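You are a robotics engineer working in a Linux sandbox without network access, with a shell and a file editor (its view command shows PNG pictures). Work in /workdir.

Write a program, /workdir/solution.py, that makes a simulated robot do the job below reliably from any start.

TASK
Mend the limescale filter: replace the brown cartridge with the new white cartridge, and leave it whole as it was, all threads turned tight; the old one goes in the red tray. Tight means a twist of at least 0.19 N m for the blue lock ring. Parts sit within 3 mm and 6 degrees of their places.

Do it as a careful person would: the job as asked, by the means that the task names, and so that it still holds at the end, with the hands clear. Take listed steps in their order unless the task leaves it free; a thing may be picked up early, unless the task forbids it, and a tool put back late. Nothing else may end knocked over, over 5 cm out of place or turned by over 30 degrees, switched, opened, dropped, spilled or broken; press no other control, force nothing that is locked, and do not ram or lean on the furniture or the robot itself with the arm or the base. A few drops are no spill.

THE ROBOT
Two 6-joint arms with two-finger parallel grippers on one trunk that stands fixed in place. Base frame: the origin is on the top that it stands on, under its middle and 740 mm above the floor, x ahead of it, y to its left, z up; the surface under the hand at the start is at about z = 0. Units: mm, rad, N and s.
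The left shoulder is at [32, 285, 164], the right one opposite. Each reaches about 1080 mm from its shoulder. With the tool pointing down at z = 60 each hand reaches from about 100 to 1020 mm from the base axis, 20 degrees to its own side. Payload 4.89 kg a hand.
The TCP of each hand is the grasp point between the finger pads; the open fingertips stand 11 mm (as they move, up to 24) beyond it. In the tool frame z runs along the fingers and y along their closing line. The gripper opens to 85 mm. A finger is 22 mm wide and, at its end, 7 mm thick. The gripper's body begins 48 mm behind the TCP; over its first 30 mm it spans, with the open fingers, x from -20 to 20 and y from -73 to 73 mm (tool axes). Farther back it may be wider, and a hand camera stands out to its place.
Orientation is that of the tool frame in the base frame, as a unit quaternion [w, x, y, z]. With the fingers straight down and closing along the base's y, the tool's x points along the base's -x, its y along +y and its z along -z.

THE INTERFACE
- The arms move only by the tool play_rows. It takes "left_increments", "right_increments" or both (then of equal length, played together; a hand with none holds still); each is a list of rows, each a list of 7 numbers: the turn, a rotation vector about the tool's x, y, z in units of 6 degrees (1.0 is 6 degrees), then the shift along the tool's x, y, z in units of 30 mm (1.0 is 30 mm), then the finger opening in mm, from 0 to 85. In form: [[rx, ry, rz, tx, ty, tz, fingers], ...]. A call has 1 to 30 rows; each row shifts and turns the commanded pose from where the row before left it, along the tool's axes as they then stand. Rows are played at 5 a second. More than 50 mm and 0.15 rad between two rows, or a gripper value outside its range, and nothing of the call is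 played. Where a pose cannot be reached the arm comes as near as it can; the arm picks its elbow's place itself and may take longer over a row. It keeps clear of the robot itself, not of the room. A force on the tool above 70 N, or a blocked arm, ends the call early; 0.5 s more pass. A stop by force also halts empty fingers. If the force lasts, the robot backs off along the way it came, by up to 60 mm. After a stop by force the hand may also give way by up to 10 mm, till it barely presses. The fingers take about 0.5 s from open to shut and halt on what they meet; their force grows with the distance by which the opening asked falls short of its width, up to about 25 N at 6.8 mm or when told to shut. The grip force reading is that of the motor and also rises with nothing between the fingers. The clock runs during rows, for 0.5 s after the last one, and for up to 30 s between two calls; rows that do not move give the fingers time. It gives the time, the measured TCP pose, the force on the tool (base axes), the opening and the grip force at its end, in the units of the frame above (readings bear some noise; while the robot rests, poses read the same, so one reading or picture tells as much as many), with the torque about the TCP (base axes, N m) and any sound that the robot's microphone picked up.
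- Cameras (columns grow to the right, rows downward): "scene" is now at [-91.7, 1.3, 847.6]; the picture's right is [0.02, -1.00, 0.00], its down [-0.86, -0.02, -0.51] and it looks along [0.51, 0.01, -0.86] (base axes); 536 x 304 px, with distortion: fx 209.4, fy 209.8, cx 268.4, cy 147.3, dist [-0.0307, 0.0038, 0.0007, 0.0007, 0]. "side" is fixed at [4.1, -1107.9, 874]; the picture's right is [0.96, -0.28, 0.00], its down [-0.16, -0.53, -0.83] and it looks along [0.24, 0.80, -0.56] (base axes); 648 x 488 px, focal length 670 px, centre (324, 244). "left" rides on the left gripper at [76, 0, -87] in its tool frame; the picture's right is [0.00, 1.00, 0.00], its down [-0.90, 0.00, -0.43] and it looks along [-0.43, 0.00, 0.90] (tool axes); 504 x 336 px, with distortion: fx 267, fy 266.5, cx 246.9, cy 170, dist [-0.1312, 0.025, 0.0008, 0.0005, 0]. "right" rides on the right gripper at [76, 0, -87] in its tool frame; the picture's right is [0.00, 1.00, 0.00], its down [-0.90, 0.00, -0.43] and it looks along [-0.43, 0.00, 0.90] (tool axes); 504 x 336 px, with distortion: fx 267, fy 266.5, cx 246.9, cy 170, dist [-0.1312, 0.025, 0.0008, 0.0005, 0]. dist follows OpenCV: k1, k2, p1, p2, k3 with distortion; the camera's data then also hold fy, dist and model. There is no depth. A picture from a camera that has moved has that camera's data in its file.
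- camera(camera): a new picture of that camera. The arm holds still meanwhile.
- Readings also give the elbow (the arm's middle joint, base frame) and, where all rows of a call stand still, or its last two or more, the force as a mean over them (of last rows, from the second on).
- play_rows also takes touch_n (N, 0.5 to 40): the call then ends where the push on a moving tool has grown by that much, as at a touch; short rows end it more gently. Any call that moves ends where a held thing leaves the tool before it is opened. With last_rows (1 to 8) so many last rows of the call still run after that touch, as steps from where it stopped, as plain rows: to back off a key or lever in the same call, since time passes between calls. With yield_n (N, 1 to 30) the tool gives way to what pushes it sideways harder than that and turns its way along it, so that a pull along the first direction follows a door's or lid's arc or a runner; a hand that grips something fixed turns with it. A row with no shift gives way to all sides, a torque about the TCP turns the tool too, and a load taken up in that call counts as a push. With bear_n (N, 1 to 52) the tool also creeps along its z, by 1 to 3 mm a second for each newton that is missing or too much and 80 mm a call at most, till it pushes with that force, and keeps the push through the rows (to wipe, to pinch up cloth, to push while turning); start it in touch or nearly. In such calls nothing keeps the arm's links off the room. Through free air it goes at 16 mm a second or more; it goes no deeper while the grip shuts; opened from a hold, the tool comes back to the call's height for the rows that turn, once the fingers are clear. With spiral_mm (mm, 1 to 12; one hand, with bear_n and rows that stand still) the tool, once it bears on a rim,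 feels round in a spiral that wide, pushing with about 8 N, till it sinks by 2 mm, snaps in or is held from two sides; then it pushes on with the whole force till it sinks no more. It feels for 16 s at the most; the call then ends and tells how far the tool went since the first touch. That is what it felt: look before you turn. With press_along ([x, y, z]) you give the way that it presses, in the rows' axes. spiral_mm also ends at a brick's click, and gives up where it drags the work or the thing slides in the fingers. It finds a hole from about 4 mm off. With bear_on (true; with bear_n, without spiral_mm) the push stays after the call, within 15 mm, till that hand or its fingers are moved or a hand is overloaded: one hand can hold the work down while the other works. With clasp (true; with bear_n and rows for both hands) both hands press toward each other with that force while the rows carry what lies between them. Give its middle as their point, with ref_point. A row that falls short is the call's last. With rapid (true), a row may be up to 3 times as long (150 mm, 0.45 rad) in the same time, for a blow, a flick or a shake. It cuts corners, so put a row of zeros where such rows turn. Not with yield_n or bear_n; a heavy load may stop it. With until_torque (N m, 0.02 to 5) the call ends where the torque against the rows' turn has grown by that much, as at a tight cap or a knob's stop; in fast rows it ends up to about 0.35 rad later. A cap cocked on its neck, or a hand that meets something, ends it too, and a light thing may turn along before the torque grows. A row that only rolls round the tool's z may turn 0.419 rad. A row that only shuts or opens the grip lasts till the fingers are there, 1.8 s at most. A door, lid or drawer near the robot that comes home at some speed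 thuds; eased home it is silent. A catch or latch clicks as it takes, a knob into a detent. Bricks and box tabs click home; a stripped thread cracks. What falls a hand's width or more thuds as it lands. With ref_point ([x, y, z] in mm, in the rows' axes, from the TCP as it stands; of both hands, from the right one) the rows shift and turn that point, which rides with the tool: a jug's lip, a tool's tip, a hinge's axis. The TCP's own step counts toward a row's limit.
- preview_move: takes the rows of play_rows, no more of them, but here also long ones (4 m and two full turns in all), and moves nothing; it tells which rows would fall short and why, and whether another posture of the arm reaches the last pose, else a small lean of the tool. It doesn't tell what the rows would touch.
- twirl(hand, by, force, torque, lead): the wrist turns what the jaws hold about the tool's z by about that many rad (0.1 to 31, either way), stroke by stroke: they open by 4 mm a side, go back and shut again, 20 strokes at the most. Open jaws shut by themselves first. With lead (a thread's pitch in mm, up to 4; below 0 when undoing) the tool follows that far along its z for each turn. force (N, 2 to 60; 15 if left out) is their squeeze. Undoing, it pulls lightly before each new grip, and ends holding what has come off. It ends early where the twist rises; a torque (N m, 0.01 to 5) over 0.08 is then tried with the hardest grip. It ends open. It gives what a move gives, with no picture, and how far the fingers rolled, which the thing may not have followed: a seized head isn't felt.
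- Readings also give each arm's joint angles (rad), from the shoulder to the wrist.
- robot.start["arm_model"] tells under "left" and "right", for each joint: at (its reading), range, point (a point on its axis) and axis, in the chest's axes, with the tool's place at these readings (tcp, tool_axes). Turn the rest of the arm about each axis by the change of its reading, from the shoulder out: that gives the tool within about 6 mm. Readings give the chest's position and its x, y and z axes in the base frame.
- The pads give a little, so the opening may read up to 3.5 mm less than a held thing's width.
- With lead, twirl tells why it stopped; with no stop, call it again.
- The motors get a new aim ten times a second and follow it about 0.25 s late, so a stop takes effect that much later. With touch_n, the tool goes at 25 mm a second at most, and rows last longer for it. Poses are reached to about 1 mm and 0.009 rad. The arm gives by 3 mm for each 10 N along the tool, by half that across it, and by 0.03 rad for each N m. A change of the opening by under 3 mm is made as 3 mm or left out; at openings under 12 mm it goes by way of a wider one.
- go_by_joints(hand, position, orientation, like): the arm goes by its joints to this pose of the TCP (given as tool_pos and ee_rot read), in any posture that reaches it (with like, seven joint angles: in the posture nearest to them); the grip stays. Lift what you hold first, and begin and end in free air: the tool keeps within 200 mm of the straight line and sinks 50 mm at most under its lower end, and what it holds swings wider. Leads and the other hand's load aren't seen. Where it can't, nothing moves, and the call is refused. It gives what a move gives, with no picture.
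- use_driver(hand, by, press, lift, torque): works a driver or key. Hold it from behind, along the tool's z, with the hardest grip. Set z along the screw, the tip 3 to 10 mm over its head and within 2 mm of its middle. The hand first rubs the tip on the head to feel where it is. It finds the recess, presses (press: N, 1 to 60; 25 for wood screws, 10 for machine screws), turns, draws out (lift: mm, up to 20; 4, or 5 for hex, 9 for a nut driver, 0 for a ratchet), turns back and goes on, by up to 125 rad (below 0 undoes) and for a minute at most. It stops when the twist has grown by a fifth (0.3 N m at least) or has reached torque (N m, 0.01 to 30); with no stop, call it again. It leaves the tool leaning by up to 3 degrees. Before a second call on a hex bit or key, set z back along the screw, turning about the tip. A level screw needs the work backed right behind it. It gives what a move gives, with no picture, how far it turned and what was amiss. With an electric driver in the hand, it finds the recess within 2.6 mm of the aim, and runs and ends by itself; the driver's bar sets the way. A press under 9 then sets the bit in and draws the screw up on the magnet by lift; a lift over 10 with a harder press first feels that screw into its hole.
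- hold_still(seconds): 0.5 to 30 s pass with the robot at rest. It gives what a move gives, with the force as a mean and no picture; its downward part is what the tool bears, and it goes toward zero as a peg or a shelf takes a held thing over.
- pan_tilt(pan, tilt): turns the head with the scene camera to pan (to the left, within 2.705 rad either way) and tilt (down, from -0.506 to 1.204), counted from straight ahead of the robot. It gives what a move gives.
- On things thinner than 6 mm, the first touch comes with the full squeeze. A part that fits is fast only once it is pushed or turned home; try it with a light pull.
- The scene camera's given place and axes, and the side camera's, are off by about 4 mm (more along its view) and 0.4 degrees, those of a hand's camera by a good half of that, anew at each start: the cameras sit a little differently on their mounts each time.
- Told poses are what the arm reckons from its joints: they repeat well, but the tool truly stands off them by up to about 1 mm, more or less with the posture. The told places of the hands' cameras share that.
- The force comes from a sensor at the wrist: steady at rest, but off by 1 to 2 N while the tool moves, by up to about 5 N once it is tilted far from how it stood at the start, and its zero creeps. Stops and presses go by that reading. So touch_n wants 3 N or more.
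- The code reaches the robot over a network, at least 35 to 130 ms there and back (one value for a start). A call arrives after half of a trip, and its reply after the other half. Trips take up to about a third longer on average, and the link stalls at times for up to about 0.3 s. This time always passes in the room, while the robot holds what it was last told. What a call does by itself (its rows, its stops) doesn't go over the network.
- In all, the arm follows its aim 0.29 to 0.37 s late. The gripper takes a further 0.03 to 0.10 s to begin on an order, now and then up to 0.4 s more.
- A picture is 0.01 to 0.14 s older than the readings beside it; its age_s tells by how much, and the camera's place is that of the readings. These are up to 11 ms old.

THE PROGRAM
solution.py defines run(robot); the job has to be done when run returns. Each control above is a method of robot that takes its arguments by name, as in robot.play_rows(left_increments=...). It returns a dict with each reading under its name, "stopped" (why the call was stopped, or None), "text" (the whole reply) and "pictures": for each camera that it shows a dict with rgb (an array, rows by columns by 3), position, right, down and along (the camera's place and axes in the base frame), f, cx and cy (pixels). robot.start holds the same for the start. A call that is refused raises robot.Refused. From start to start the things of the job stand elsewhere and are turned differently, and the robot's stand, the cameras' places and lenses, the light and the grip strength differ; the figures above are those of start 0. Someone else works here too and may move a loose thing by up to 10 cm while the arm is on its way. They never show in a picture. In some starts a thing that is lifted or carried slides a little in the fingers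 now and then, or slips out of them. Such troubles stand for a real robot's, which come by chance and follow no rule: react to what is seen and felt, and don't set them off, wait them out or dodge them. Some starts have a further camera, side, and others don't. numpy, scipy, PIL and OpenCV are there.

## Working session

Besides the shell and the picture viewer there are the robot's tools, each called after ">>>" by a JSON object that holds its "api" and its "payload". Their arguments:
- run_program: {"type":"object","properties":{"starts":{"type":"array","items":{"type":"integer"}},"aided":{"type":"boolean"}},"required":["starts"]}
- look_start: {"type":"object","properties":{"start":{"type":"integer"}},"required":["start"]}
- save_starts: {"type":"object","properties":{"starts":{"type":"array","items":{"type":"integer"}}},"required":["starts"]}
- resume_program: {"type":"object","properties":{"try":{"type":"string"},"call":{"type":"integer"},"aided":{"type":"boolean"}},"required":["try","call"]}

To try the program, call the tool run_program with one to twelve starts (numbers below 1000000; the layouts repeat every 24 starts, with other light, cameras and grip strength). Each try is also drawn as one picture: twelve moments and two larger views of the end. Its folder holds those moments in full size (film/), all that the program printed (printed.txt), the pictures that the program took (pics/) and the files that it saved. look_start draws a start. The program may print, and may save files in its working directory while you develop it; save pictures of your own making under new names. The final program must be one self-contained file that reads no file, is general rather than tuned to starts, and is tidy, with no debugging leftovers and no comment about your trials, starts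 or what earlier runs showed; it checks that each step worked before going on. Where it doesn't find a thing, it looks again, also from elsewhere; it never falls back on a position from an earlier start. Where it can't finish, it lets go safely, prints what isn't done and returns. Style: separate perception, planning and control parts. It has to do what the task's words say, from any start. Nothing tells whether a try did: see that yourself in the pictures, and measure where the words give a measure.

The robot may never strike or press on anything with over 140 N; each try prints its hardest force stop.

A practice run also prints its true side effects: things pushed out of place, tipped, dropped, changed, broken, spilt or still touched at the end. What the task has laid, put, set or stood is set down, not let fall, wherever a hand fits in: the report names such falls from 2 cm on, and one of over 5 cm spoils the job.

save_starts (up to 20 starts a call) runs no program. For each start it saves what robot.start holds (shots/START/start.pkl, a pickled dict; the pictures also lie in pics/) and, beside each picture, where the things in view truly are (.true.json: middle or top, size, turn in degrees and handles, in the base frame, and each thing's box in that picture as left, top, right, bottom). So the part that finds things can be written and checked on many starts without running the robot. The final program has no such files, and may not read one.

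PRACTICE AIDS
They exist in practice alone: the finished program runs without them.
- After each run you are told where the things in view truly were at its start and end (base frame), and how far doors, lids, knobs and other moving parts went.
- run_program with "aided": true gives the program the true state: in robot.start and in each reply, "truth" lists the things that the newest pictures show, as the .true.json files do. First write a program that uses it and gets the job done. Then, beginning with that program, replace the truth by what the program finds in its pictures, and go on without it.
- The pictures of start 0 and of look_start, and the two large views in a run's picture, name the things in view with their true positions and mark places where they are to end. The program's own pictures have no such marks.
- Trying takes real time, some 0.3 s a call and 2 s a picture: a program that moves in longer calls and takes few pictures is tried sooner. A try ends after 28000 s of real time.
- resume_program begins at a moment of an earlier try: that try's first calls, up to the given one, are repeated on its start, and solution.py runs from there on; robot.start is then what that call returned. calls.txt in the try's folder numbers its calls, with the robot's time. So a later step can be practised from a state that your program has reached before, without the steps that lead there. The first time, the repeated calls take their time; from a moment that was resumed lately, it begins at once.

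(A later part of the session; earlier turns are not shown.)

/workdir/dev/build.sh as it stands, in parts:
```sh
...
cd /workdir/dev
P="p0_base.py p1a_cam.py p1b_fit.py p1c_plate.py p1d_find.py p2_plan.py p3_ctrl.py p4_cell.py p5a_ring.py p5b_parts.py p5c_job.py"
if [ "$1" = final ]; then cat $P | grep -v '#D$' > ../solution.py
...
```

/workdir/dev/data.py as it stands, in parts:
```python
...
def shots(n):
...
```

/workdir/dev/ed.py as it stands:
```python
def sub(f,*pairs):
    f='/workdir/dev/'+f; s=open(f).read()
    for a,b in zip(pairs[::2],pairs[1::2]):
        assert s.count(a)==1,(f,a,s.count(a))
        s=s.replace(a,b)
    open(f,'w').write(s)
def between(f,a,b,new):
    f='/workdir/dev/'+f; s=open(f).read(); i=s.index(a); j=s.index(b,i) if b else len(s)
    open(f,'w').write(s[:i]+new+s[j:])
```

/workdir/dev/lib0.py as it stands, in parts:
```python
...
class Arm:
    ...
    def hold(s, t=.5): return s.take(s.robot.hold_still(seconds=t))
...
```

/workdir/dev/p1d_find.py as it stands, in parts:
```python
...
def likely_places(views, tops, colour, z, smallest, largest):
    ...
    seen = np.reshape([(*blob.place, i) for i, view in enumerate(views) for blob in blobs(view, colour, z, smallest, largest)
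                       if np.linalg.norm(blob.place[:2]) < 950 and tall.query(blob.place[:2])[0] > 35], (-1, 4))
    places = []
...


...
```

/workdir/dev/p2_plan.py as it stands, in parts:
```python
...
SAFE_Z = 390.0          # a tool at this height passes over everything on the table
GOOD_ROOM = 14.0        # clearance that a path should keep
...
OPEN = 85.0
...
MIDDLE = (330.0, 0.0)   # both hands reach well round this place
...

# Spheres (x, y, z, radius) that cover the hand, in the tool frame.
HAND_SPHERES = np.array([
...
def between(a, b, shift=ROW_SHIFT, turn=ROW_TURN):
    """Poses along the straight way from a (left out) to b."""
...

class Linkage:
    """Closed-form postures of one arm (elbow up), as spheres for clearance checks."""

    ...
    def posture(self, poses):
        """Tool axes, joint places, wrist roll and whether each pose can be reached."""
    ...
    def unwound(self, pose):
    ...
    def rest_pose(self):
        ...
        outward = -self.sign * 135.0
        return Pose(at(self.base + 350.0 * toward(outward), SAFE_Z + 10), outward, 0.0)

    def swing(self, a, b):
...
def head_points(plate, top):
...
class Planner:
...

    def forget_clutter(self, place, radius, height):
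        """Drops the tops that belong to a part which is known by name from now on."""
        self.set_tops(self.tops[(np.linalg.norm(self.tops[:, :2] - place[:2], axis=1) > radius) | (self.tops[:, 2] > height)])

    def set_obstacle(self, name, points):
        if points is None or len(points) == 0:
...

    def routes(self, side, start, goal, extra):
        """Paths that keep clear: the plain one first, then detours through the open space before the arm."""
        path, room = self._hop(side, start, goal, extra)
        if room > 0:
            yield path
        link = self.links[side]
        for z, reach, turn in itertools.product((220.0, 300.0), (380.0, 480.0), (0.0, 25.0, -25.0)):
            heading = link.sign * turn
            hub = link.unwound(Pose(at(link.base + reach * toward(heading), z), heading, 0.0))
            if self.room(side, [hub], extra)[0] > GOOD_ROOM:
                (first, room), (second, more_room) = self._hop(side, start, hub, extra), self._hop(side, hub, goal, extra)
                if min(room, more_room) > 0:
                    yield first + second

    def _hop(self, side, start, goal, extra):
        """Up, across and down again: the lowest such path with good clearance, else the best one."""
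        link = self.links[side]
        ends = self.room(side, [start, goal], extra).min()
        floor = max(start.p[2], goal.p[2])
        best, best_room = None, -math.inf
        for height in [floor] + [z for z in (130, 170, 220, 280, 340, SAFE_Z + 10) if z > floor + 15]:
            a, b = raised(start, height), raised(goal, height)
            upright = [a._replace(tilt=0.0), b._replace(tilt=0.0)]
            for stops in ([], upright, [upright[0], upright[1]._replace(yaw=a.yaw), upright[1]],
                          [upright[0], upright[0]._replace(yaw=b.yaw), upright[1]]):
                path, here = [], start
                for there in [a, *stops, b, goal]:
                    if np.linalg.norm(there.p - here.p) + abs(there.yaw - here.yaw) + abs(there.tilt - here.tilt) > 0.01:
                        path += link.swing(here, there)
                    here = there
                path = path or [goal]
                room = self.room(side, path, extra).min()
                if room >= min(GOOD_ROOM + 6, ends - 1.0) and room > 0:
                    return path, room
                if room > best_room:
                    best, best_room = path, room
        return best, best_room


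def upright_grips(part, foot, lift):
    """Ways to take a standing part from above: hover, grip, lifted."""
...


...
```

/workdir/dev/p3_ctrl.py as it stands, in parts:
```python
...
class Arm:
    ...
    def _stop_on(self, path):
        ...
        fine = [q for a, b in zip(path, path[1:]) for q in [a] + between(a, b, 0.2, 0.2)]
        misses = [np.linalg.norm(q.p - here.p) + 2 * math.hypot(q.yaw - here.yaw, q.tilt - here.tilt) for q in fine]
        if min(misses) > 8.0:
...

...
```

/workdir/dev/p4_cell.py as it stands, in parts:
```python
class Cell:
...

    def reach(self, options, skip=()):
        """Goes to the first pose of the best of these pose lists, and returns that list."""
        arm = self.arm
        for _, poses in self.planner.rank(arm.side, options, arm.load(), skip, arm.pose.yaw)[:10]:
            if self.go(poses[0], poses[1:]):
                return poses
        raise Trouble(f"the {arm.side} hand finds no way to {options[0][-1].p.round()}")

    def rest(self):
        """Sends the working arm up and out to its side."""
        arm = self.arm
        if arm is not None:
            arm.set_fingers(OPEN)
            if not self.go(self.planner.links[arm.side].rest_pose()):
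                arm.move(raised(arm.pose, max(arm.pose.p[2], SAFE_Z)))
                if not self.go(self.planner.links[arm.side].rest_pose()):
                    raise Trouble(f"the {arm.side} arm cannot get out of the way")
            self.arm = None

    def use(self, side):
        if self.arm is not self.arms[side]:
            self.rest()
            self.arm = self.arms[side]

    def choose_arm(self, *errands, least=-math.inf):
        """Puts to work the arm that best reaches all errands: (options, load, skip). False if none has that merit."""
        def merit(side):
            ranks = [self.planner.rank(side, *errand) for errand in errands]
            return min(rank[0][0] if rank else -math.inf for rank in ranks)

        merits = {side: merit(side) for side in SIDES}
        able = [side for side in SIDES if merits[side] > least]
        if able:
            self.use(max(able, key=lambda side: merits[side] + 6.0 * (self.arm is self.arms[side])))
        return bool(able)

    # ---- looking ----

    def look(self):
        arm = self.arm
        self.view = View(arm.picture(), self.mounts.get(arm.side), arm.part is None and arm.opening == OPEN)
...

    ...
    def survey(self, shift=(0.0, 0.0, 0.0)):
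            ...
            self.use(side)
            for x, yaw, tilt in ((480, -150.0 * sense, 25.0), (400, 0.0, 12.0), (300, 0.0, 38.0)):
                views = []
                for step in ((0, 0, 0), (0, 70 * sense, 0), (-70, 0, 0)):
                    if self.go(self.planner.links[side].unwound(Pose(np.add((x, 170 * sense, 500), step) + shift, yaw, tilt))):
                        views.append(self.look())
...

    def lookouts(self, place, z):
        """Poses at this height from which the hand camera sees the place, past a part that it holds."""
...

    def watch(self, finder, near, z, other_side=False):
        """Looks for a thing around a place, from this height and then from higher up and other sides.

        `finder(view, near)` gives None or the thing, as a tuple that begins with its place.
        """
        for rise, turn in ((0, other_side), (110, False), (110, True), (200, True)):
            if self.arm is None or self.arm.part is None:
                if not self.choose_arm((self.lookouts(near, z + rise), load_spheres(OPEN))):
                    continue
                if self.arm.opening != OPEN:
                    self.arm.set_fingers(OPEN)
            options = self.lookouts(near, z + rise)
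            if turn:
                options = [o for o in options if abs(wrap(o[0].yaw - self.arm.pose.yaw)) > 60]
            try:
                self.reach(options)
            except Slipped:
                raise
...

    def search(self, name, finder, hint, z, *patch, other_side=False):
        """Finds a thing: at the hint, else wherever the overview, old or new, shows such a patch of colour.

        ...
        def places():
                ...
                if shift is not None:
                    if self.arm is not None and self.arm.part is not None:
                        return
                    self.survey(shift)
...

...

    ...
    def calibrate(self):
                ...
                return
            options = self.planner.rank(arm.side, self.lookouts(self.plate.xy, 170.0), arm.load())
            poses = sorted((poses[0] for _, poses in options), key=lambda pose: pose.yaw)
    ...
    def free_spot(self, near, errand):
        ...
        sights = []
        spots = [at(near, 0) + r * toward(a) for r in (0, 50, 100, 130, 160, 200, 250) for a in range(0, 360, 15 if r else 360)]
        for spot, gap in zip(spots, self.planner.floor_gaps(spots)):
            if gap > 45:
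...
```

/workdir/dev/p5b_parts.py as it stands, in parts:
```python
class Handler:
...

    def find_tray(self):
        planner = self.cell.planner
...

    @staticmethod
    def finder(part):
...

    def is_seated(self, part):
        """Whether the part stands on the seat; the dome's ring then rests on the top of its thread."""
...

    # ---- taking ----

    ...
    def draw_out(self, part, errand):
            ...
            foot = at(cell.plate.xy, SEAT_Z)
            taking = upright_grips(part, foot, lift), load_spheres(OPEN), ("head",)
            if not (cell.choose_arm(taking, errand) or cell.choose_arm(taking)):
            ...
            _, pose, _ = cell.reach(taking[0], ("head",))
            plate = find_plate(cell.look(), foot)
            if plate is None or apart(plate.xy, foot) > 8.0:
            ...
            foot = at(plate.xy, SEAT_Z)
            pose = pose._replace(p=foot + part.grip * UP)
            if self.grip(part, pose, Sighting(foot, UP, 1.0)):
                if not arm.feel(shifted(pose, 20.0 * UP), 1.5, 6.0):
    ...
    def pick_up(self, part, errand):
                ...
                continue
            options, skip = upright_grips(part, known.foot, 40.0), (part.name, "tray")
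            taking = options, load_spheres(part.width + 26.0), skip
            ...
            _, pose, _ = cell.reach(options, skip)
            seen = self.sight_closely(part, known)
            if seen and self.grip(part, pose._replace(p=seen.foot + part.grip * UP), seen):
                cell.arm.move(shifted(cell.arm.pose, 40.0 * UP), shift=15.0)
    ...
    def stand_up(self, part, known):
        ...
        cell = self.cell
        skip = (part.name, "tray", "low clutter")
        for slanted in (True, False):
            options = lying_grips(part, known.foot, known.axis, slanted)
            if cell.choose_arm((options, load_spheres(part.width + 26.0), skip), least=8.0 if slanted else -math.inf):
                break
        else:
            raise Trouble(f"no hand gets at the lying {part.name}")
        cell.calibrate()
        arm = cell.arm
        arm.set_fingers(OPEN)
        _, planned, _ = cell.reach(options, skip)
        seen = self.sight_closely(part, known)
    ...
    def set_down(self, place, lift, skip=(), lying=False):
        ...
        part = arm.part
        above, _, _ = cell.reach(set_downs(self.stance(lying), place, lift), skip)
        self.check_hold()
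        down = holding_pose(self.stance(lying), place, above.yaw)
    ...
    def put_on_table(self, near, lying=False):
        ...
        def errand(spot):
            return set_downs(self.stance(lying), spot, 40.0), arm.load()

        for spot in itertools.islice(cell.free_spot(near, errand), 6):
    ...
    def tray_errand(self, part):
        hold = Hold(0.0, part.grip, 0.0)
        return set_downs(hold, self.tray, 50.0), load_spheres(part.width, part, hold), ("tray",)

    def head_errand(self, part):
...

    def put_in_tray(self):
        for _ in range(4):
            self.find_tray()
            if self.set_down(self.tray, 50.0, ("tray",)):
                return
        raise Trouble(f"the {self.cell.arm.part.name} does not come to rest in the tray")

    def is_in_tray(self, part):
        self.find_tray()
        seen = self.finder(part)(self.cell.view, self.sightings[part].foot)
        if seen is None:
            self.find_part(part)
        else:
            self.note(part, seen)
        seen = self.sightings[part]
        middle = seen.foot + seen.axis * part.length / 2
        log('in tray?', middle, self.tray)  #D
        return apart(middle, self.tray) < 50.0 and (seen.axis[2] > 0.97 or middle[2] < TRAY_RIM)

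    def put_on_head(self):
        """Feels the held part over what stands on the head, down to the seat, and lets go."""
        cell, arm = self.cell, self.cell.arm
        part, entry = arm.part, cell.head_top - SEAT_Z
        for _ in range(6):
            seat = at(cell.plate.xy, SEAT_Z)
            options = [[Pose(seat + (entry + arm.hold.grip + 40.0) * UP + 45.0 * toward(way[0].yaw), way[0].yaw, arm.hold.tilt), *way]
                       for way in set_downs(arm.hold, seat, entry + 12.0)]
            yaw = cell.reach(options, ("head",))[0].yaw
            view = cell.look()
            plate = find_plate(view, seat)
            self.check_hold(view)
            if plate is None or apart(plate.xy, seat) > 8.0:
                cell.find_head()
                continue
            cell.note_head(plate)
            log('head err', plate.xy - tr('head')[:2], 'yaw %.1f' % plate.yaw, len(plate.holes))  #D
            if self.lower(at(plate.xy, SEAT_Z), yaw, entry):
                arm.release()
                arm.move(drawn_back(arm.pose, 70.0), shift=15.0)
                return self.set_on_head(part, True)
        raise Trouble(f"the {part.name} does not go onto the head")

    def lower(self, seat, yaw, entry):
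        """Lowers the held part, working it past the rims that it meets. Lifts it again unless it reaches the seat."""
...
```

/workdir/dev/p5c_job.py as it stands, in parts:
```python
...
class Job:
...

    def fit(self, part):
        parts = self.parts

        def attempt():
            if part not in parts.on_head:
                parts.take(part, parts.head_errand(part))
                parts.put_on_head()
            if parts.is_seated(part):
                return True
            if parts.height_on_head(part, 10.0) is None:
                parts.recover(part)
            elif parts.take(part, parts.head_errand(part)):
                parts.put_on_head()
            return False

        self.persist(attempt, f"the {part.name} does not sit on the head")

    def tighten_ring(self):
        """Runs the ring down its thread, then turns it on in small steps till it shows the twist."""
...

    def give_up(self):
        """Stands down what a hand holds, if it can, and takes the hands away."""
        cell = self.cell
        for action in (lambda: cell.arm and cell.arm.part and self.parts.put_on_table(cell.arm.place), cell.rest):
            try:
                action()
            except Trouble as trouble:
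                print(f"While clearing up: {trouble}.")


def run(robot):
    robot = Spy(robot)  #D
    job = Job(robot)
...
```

View /workdir/pics/m.png

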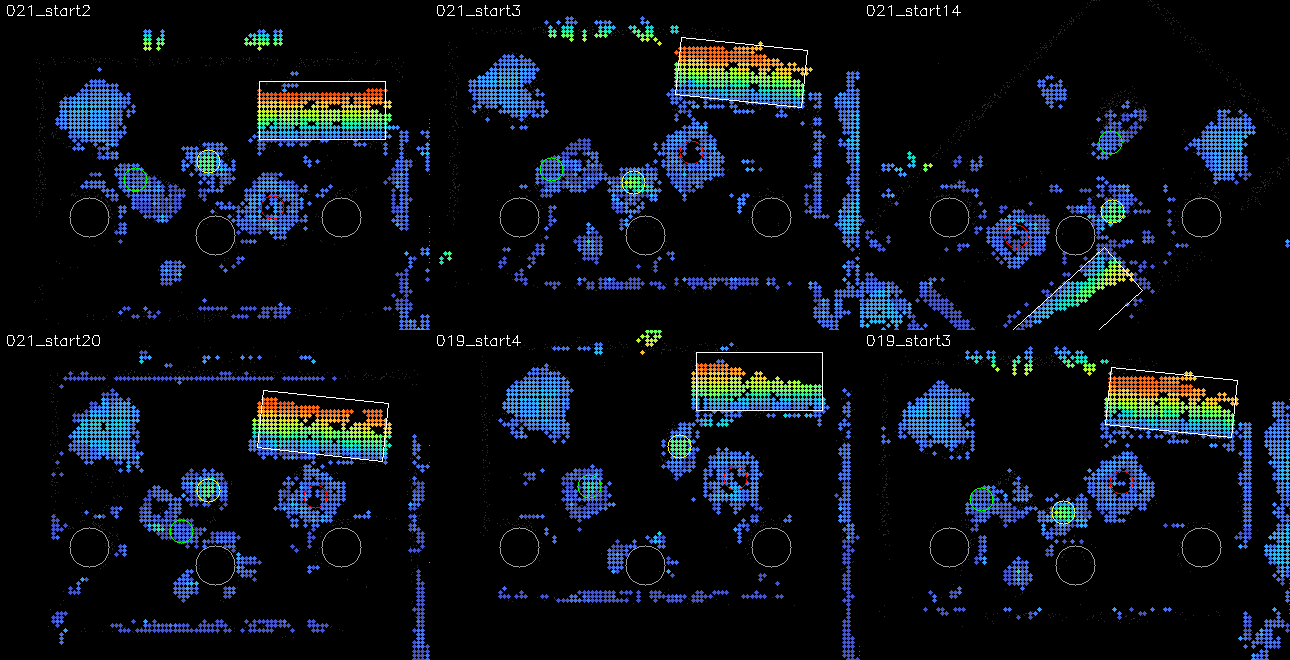

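```bash
cd /workdir/dev; python3 - <<'E'
from ed import *
sub('p2_plan.py','self.base + 350.0 * toward(outward)','self.base + 480.0 * toward(outward)')
between('p2_plan.py','    def routes(','def upright_grips','''    def routes(self, side, start, goal, extra):
        """Paths that keep clear, the roomier first. Near an end that is tight, a path may be as tight as it."""
        link = self.links[side]
        ends = self.room(side, [start, goal], extra)

        def clear(poses, wanted):
            spans = np.array([(pose_span(pose, start), pose_span(pose, goal)) for pose in poses])
            needed = (np.maximum(ends, -30.0) - 1.5 + 0.15 * np.maximum(spans - 40.0, 0.0)).min(1)
            return self.room(side, poses, extra) >= np.minimum(needed, wanted)

        for wanted, roundabout in ((GOOD_ROOM + 6, False), (10.0, False), (10.0, True), (2.0, False), (2.0, True)):
            if ends[1] <= 0:
                return
            if roundabout:
                path = wander(start, goal, lambda poses: clear(poses, wanted))
            else:
                path = next((path for path in hops(link, start, goal) if clear(path, wanted).all()), None)
            if path:
                yield path


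def hops(link, start, goal):
    """Paths that go up, across and down again, the lowest first."""
    floor = max(start.p[2], goal.p[2])
    for height in [floor] + [z for z in (130, 170, 220, 280, 340, SAFE_Z + 10) if z > floor + 15]:
        a, b = raised(start, height), raised(goal, height)
        upright = [a._replace(tilt=0.0), b._replace(tilt=0.0)]
        for stops in ([], upright, [upright[0], upright[1]._replace(yaw=a.yaw), upright[1]],
                      [upright[0], upright[0]._replace(yaw=b.yaw), upright[1]]):
            stops = [start, a, *stops, b, goal]
            yield [pose for here, there in zip(stops, stops[1:]) if pose_span(here, there) > 0.01
                   for pose in link.swing(here, there)] or [goal]


def wander(start, goal, clear):
    """A path through tight places, or None: trees of clear moves grow from both ends till they meet."""
    random = np.random.default_rng(0)
    heights = min(start.p[2], goal.p[2]), max(start.p[2], goal.p[2], SAFE_Z + 60)
    tilts = min(start.tilt, goal.tilt, 0.0), max(start.tilt, goal.tilt, 0.0)
    trees = [[start]], [[goal]]

    def grow(tree, target):
        branch = min(tree, key=lambda stops: pose_span(stops[-1], target))
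        way = between(branch[-1], target)
        count = int(np.cumprod(clear(way)).sum())
        if count:
            tree.append(branch + [way[count - 1]])
        return count > 0, count == len(way)

    for turn in range(500):
        tree, other = trees[turn % 2], trees[1 - turn % 2]
        seed = tree[random.integers(len(tree))][-1]
        place = seed.p + random.normal(0.0, 130.0, 3)
        target = Pose(at(place, np.clip(place[2], *heights)), seed.yaw + random.normal(0.0, 40.0),
                      float(np.clip(seed.tilt + random.normal(0.0, 25.0), *tilts)))
        if grow(tree, target)[0] and grow(other, tree[-1][-1])[1]:
            stops, path = trees[0][-1] + trees[1][-1][-2::-1], []
            while len(stops) > 1:
                last = next((i for i in range(len(stops) - 1, 1, -1) if clear(between(stops[0], stops[i])).all()), 1)
                path, stops = path + between(stops[0], stops[last]), stops[last:]
            return path
    return None


''')
sub('p2_plan.py','''class Linkage:''','''def pose_span(a, b):
    """About how far the hand travels between two poses."""
    return np.linalg.norm(a.p - b.p) + 2.0 * math.hypot(a.yaw - b.yaw, a.tilt - b.tilt)


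class Linkage:''',
'''    def forget_clutter(self, place, radius, height):
        """Drops the tops that belong to a part which is known by name from now on."""
        self.set_tops(self.tops[(np.linalg.norm(self.tops[:, :2] - place[:2], axis=1) > radius) | (self.tops[:, 2] > height)])
''','''    def forget_clutter(self, place, radius, height):
        """Drops the tops that belong to a thing which is known by name from now on."""
        spans = np.linalg.norm(self.tops[:, :2] - place[:2], axis=1)
        self.set_tops(self.tops[(spans > radius) | (spans > 0.7 * radius) & (self.tops[:, 2] > height)])
''')
sub('p3_ctrl.py','np.linalg.norm(q.p - here.p) + 2 * math.hypot(q.yaw - here.yaw, q.tilt - here.tilt) for q in fine','pose_span(q, here) for q in fine')
sub('p1d_find.py','np.linalg.norm(blob.place[:2]) < 950','np.linalg.norm(blob.place[:2]) < 750')
between('p4_cell.py','    def reach(','    # ---- looking','''    def reach(self, options, skip=()):
        """Goes to the first pose of the best of these pose lists, and returns that list, or None."""
        arm = self.arm
        ranked = self.planner.rank(arm.side, options, arm.load(), skip, arm.pose.yaw) if options else []
        for _, poses in ranked[:3] + ranked[3::3]:
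            if self.go(poses[0], poses[1:]):
                return poses
        return None

    def rest(self):
        """Sends the working arm up and out to its side."""
        arm = self.arm
        if arm is None:
            return
        if arm.part is None and arm.opening != OPEN:
            arm.set_fingers(OPEN)
        for _ in range(3):
            if self.go(self.planner.links[arm.side].rest_pose()):
                self.arm = None
                return
            arm.feel(shifted(arm.pose, 50.0 * UP), 4.0, 6.0)
        raise Trouble(f"the {arm.side} arm cannot get out of the way")

    def use(self, side):
        if self.arm is not self.arms[side]:
            self.rest()
            self.arm = self.arms[side]

    def holding(self):
        return self.arm is not None and self.arm.part is not None

    def approach(self, task, *errands, least=-math.inf, precise=True):
        """Like `reach`, with the empty hand that best serves the task and the errands that are to follow it."""
        def merit(side):
            ranks = [self.planner.rank(side, *errand) for errand in (task, *errands)]
            return min(rank[0][0] if rank else -math.inf for rank in ranks)

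        merits = {side: merit(side) for side in SIDES}
        for side in sorted(SIDES, key=lambda side: -merits[side] - 6.0 * (self.arm is self.arms[side])):
            if merits[side] > least:
                self.use(side)
                if self.arm.opening != OPEN:
                    self.arm.set_fingers(OPEN)
                if precise:
                    self.calibrate()
                poses = self.reach(task.options, task.skip)
                if poses:
                    return poses
        return None

''')
between('p4_cell.py','    def lookouts(','    def search(','''    def watch(self, finder, near, z, other_side=False):
        """Looks for a thing around a place, from this height and then from higher up and other sides.

        `finder(view, near)` gives None or the thing, as a tuple that begins with its place.
        """
        looks = 0
        for rise, aside in ((0, 0), (110, 0), (0, 110), (110, 130), (200, 0), (200, 160)):
            options = lookouts(near, z + rise, 45.0 * self.holding(), aside)
            if other_side or looks > 1:
                options = [poses for poses in options if abs(wrap(poses[0].yaw - bearing(self.view.axes[2]))) > 60]
            if self.reach(options) if self.holding() else self.approach(Errand(options, load_spheres(OPEN), ()), precise=False):
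                found, looks = finder(self.look(), near), looks + 1
                if found is not None or looks == 3:
                    return found
        return None

''')
sub('p4_cell.py','if self.arm is not None and self.arm.part is not None:\n                        return','if self.holding():\n                        return',
'self.lookouts(self.plate.xy, 170.0)','lookouts(self.plate.xy, 170.0)',
'((480, -150.0 * sense, 25.0), (400, 0.0, 12.0), (300, 0.0, 38.0))','((600, 220, -150.0 * sense, 25.0), (400, 170, 0.0, 12.0), (300, 170, 0.0, 38.0))',
'for x, yaw, tilt in','for x, y, yaw, tilt in','np.add((x, 170 * sense, 500), step)','np.add((x, y * sense, 500), step)',
'''        spots = [at(near, 0) + r * toward(a) for r in (0, 50, 100, 130, 160, 200, 250) for a in range(0, 360, 15 if r else 360)]
''','''        spots = [at(middle, 0) + r * toward(a) for middle in (near, self.plate.xy)
                 for r in (0, 50, 100, 130, 160, 200, 250) for a in range(0, 360, 15 if r else 360)]
''')
sub('p2_plan.py','''def upright_grips(''','''def lookouts(place, z, past=0.0, aside=0.0):
    """Poses at this height from which the hand camera sees the place; the TCP stands this far past and beside it."""
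    return [[Pose(at(place, z) + past * toward(yaw) + across_by * toward(yaw + 90.0), yaw, 0.0)]
            for yaw in YAWS for across_by in {aside, -aside}]


def upright_grips(''',
'''# Spheres (x, y, z, radius) that cover the hand''','''# Something for a hand to do: pose lists to choose from, the spheres that cover fingers and load,
# and the names of the things that it may come close to.
Errand = namedtuple("Errand", "options load skip")

# Spheres (x, y, z, radius) that cover the hand''')
between('p5b_parts.py','    def find_tray(','    @staticmethod','''    def note_tray(self, blob):
        planner = self.cell.planner
        self.tray = at(blob.place, TRAY_FLOOR)
        planner.forget_clutter(self.tray, 100.0, 70.0)
        planner.set_obstacle("tray", [at(self.tray, TRAY_RIM) + r * toward(a) for r in (65, 85) for a in range(0, 360, 10)])

    def find_tray(self):
        self.note_tray(self.cell.search("red tray", find_tray, self.tray, 210.0, "red", TRAY_RIM, 90.0, 190.0))

''')
between('p5b_parts.py','            taking = upright_grips(part, foot, lift)','            plate = find_plate','''            taking = Errand(upright_grips(part, foot, lift), load_spheres(OPEN), ("head",))
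            poses = cell.approach(taking, errand) or cell.approach(taking)
            if poses is None:
                raise Trouble(f"no hand gets at the {part.name}")
            arm = cell.arm
''')
sub('p5b_parts.py','            pose = pose._replace(p=foot + part.grip * UP)\n','            pose = poses[1]._replace(p=foot + part.grip * UP)\n')
between('p5b_parts.py','            options, skip = upright_grips(part, known.foot, 40.0)','            seen = self.sight_closely','''            taking = Errand(upright_grips(part, known.foot, 40.0), load_spheres(part.width + 26.0), (part.name, "tray"))
            goes_on = cell.approach(taking, errand)
            poses = goes_on or cell.approach(taking)
            if poses is None:
                raise Trouble(f"no hand gets at the {part.name}")
''')
sub('p5b_parts.py','self.grip(part, pose._replace(p=seen.foot + part.grip * UP), seen)','self.grip(part, poses[1]._replace(p=seen.foot + part.grip * UP), seen)')
between('p5b_parts.py','''        skip = (part.name, "tray", "low clutter")''','        seen = self.sight_closely','''        for slanted in (True, False):
            taking = Errand(lying_grips(part, known.foot, known.axis, slanted), load_spheres(part.width + 26.0),
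                            (part.name, "tray", "low clutter"))
            poses = cell.approach(taking, least=8.0 if slanted else -math.inf)
            if poses:
                break
        else:
            raise Trouble(f"no hand gets at the lying {part.name}")
        arm, planned = cell.arm, poses[1]
''')
sub('p5b_parts.py','''        above, _, _ = cell.reach(set_downs(self.stance(lying), place, lift), skip)
''','''        poses = cell.reach(set_downs(self.stance(lying), place, lift), skip)
        if poses is None:
            return False
        above = poses[0]
''','''            return set_downs(self.stance(lying), spot, 40.0), arm.load()
''','''            return Errand(set_downs(self.stance(lying), spot, 40.0), arm.load(), ())
''','''return set_downs(hold, self.tray, 50.0), load_spheres(part.width, part, hold), ("tray",)''','''return Errand(set_downs(hold, self.tray, 70.0), load_spheres(part.width, part, hold), ("tray",))''',
'''        hold = Hold(0.0, part.grip, 0.0)
        return set_downs(hold, at(self.cell.plate.xy, SEAT_Z), 90.0), load_spheres(part.width, part, hold), ("head",)''',
'''        hold = Hold(0.0, part.grip, 0.0)
        entry = NEW.length if part is DOME else SPIGOT_Z - SEAT_Z
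        return Errand(seatings(hold, at(self.cell.plate.xy, SEAT_Z), entry), load_spheres(part.width, part, hold), ("head",))''')
between('p5b_parts.py','    def put_in_tray(','    def is_in_tray','''    def put_in_tray(self):
        """Stands the held part in the tray; where that fails, on the table."""
        cell = self.cell
        for _ in range(4):
            if cell.reach(set_downs(cell.arm.hold, self.tray, 70.0), ("tray",)) is None:
                break
            aim = self.tray
            seen = find_tray(cell.look(), aim) or cell.watch(find_tray, aim, 210.0)
            log('   tray seen', seen and seen.place - tr('tray'))  #D
            if seen is None:
                break
            self.note_tray(seen)
            if apart(self.tray, aim) < 15.0 and self.set_down(self.tray, 50.0, ("tray",)):
                return
        self.put_on_table(MIDDLE)

''')
between('p5b_parts.py','    def put_on_head(','    def lower(','''    def put_on_head(self):
        """Puts the held part down over what stands on the head; where that fails, on the table."""
        cell, arm = self.cell, self.cell.arm
        part, entry = arm.part, cell.head_top - SEAT_Z
        for _ in range(4):
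            seat = at(cell.plate.xy, SEAT_Z)
            poses = cell.reach(seatings(arm.hold, seat, entry), ("head",))
            if poses is None:
                break
            view = cell.look()
            self.check_hold(view)
            plate = find_plate(view, seat) or cell.watch(find_plate, seat, 260.0)
            if plate is None:
                break
            cell.note_head(plate)
            log('head err', plate.xy - tr('head')[:2], 'yaw %.1f' % plate.yaw, len(plate.holes))  #D
            if cell.view is view and apart(plate.xy, seat) < 8.0 and self.lower(at(plate.xy, SEAT_Z), poses[0].yaw, entry):
                arm.release()
                arm.move(drawn_back(arm.pose, 70.0), shift=15.0)
                return self.set_on_head(part, True)
        self.put_on_table(cell.plate.xy)
        cell.find_head()

''')
open('p2_plan.py','a').write('''

def seatings(hold, seat, entry):
    """Ways to put a held part on the head, whose top is this far over the seat: lookout, above, down, hand drawn back."""
    return [[Pose(seat + (entry + hold.grip + 40.0) * UP + 45.0 * toward(way[0].yaw), way[0].yaw, hold.tilt), *way]
            for way in set_downs(hold, seat, entry + 12.0)]
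''')
between('p5c_job.py','    def fit(','    def tighten_ring','''    def fit(self, part):
        parts = self.parts

        def attempt():
            if part in parts.on_head:
                expected = PITCH * TURNS * (part is DOME)       # the dome's ring rests on the top of its thread
                height = parts.height_on_head(part, expected)
                if height is None:
                    parts.find_fallen(part, self.cell.plate.xy)
                elif abs(height - expected) < 3.0:
                    return True
            if parts.take(part, parts.head_errand(part)):
                parts.put_on_head()
            return False

        self.persist(attempt, f"the {part.name} does not sit on the head")

''')
between('p5b_parts.py','    def is_seated(','    # ---- taking','''    def find_fallen(self, part, near):
        self.set_on_head(part, False)
        self.sightings[part] = Sighting(at(near, 0), UP, 0.0)
        self.find_part(part)

    def recover(self, part):
        """After a part has left the fingers: gets the hand clear and finds where the part came to rest."""
        cell, arm = self.cell, self.cell.arm
        below = arm.place
        arm.set_fingers(OPEN)
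        arm.feel(shifted(arm.pose, 70.0 * UP), 4.0, 6.0)
        if apart(below, cell.plate.xy) < 45.0 and self.height_on_head(part, 5.0) is not None:
            self.set_on_head(part, True)
        else:
            self.find_fallen(part, below)

''')
between('p5c_job.py','    def give_up(','def run(','''    def give_up(self):
        """Stands down what a hand holds, and takes the hands away."""
        cell = self.cell
        try:
            if cell.holding():
                self.parts.put_on_table(MIDDLE)
            cell.rest()
        except Trouble as trouble:
            print(f"While clearing up: {trouble}.")


''')
sub('p5c_job.py','for _ in range(6):\n            try:','for _ in range(7):\n            try:')
E
cat > t_r2.py <<'E'
import sys,pickle; sys.path.insert(0,'/workdir/dev')
from see import *
exec(open('/workdir/dev/p2_plan.py').read())
st=pickle.load(open('/workdir/shots/0/start.pkl','rb'))
def mk(run,n):
    pl=Planner(st); pl.set_tops(pickle.load(open('/workdir/runs/%s/survey.pkl'%run,'rb'))[1])
    S=shots(n); T={**S[0]['truth'],**S[-1]['truth']}; H=T['limescale filter head']; xy=np.array(H['centre'][:2])
    pl.forget_clutter(xy,85,160); pl.set_obstacle('head',head_points(Plate(xy,H['yaw'],0,0),128)); pl.forget_clutter(np.array(T['white cartridge']['centre']),55,130)
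    return pl,xy,T
def tryroute(pl,side,a,b):
    t=time.time(); p=next(pl.routes(side,a,b,load_spheres(85)),None)
    print(side,'ends',pl.room(side,[a,b],load_spheres(85)),'len',p and len(p),'room',p and pl.room(side,p,load_spheres(85)).min(),'%.1fs'%(time.time()-t))
pl,xy,T=mk('021_start14',14); l=pl.links['left']; j=l.posture([l.rest_pose()])[2]; print('rest elbow',j['elbow'],'shoulder',j['shoulder'],'heading',bearing(np.cross(j['inward'][0],UP)*l.sign))
for y in (37.5,-67.5): tryroute(pl,'left',drawn_back(ring_pose(xy,60,y),55),l.rest_pose())
pl,xy,T=mk('021_start2',2); tryroute(pl,'right',Pose(at(xy,290),30,0),pl.links['right'].unwound(Pose(np.array([205.3,293.9,100.1]),236.6,-12)))
tryroute(pl,'right',pl.links['right'].rest_pose(),pl.links['right'].unwound(Pose(np.array([205.3,293.9,100.1]),236.6,-12)))
pl,xy,T=mk('021_start3',3); print([len(pl.rank(s,upright_grips(DOME,at(xy,42),96),load_spheres(85),('head',))) for s in SIDES])
pl,xy,T=mk('021_start20',20); print([len(pl.rank(s,lookouts(T['red tray']['centre'],210,45),load_spheres(28,OLD,Hold(0,58,0)))) for s in SIDES])
E
python3 t_r2.py; ./build.sh; python3 -m pyflakes ../solution.py 2>/dev/null | head
```

```text
rest elbow [[150.38 527.8  588.22]] shoulder [[126.48 540.94 164.1 ]] heading 151.20483155736392
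left ends [14.23 43.32] len None room None 4.2s
left ends [14.31 43.32] len None room None 4.2s
right ends [139.54  33.18] len 33 room 33.17609133637083 0.0s
right ends [48.   33.18] len 72 room 30.734468126038728 0.8s
[23, 22]
[15, 22]
1870 ../solution.py
```

```bash
cd /workdir && wc -l dev/*.py && cat dev/build.sh
```

```text
    46 dev/c1.py
    42 dev/col.py
    15 dev/data.py
    24 dev/dbg.py
    22 dev/e1.py
    10 dev/e10.py
    44 dev/e2.py
    31 dev/e3.py
    26 dev/e4.py
    23 dev/e5.py
    25 dev/e6.py
    22 dev/e7.py
    21 dev/e8.py
    29 dev/e9.py
     9 dev/ed.py
    21 dev/grid.py
    81 dev/lib0.py
    12 dev/mont.py
   109 dev/p0_base.py
   139 dev/p1a_cam.py
   118 dev/p1b_fit.py
    78 dev/p1c_plate.py
    98 dev/p1d_find.py
   348 dev/p2_plan.py
   142 dev/p3_ctrl.py
   217 dev/p4_cell.py
   117 dev/p5a_ring.py
   320 dev/p5b_parts.py
   160 dev/p5c_job.py
    21 dev/see.py
    13 dev/t_b.py
    13 dev/t_b2.py
    20 dev/t_c.py
    30 dev/t_cal.py
    24 dev/t_d.py
     8 dev/t_e.py
    27 dev/t_g.py
    11 dev/t_h.py
     7 dev/t_l.py
    20 dev/t_m.py
    18 dev/t_p.py
    14 dev/t_r.py
    18 dev/t_r2.py
    15 dev/t_s.py
    20 dev/t_st.py
    20 dev/x1.py
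  2648 total
#!/bin/bash
# build.sh [final | extra files...]
cd /workdir/dev
P="p0_base.py p1a_cam.py p1b_fit.py p1c_plate.py p1d_find.py p2_plan.py p3_ctrl.py p4_cell.py p5a_ring.py p5b_parts.py p5c_job.py"
if [ "$1" = final ]; then cat $P | grep -v '#D$' > ../solution.py
else cat $P dbg.py "$@" > ../solution.py; fi
python3 -m py_compile ../solution.py && wc -l ../solution.py
```

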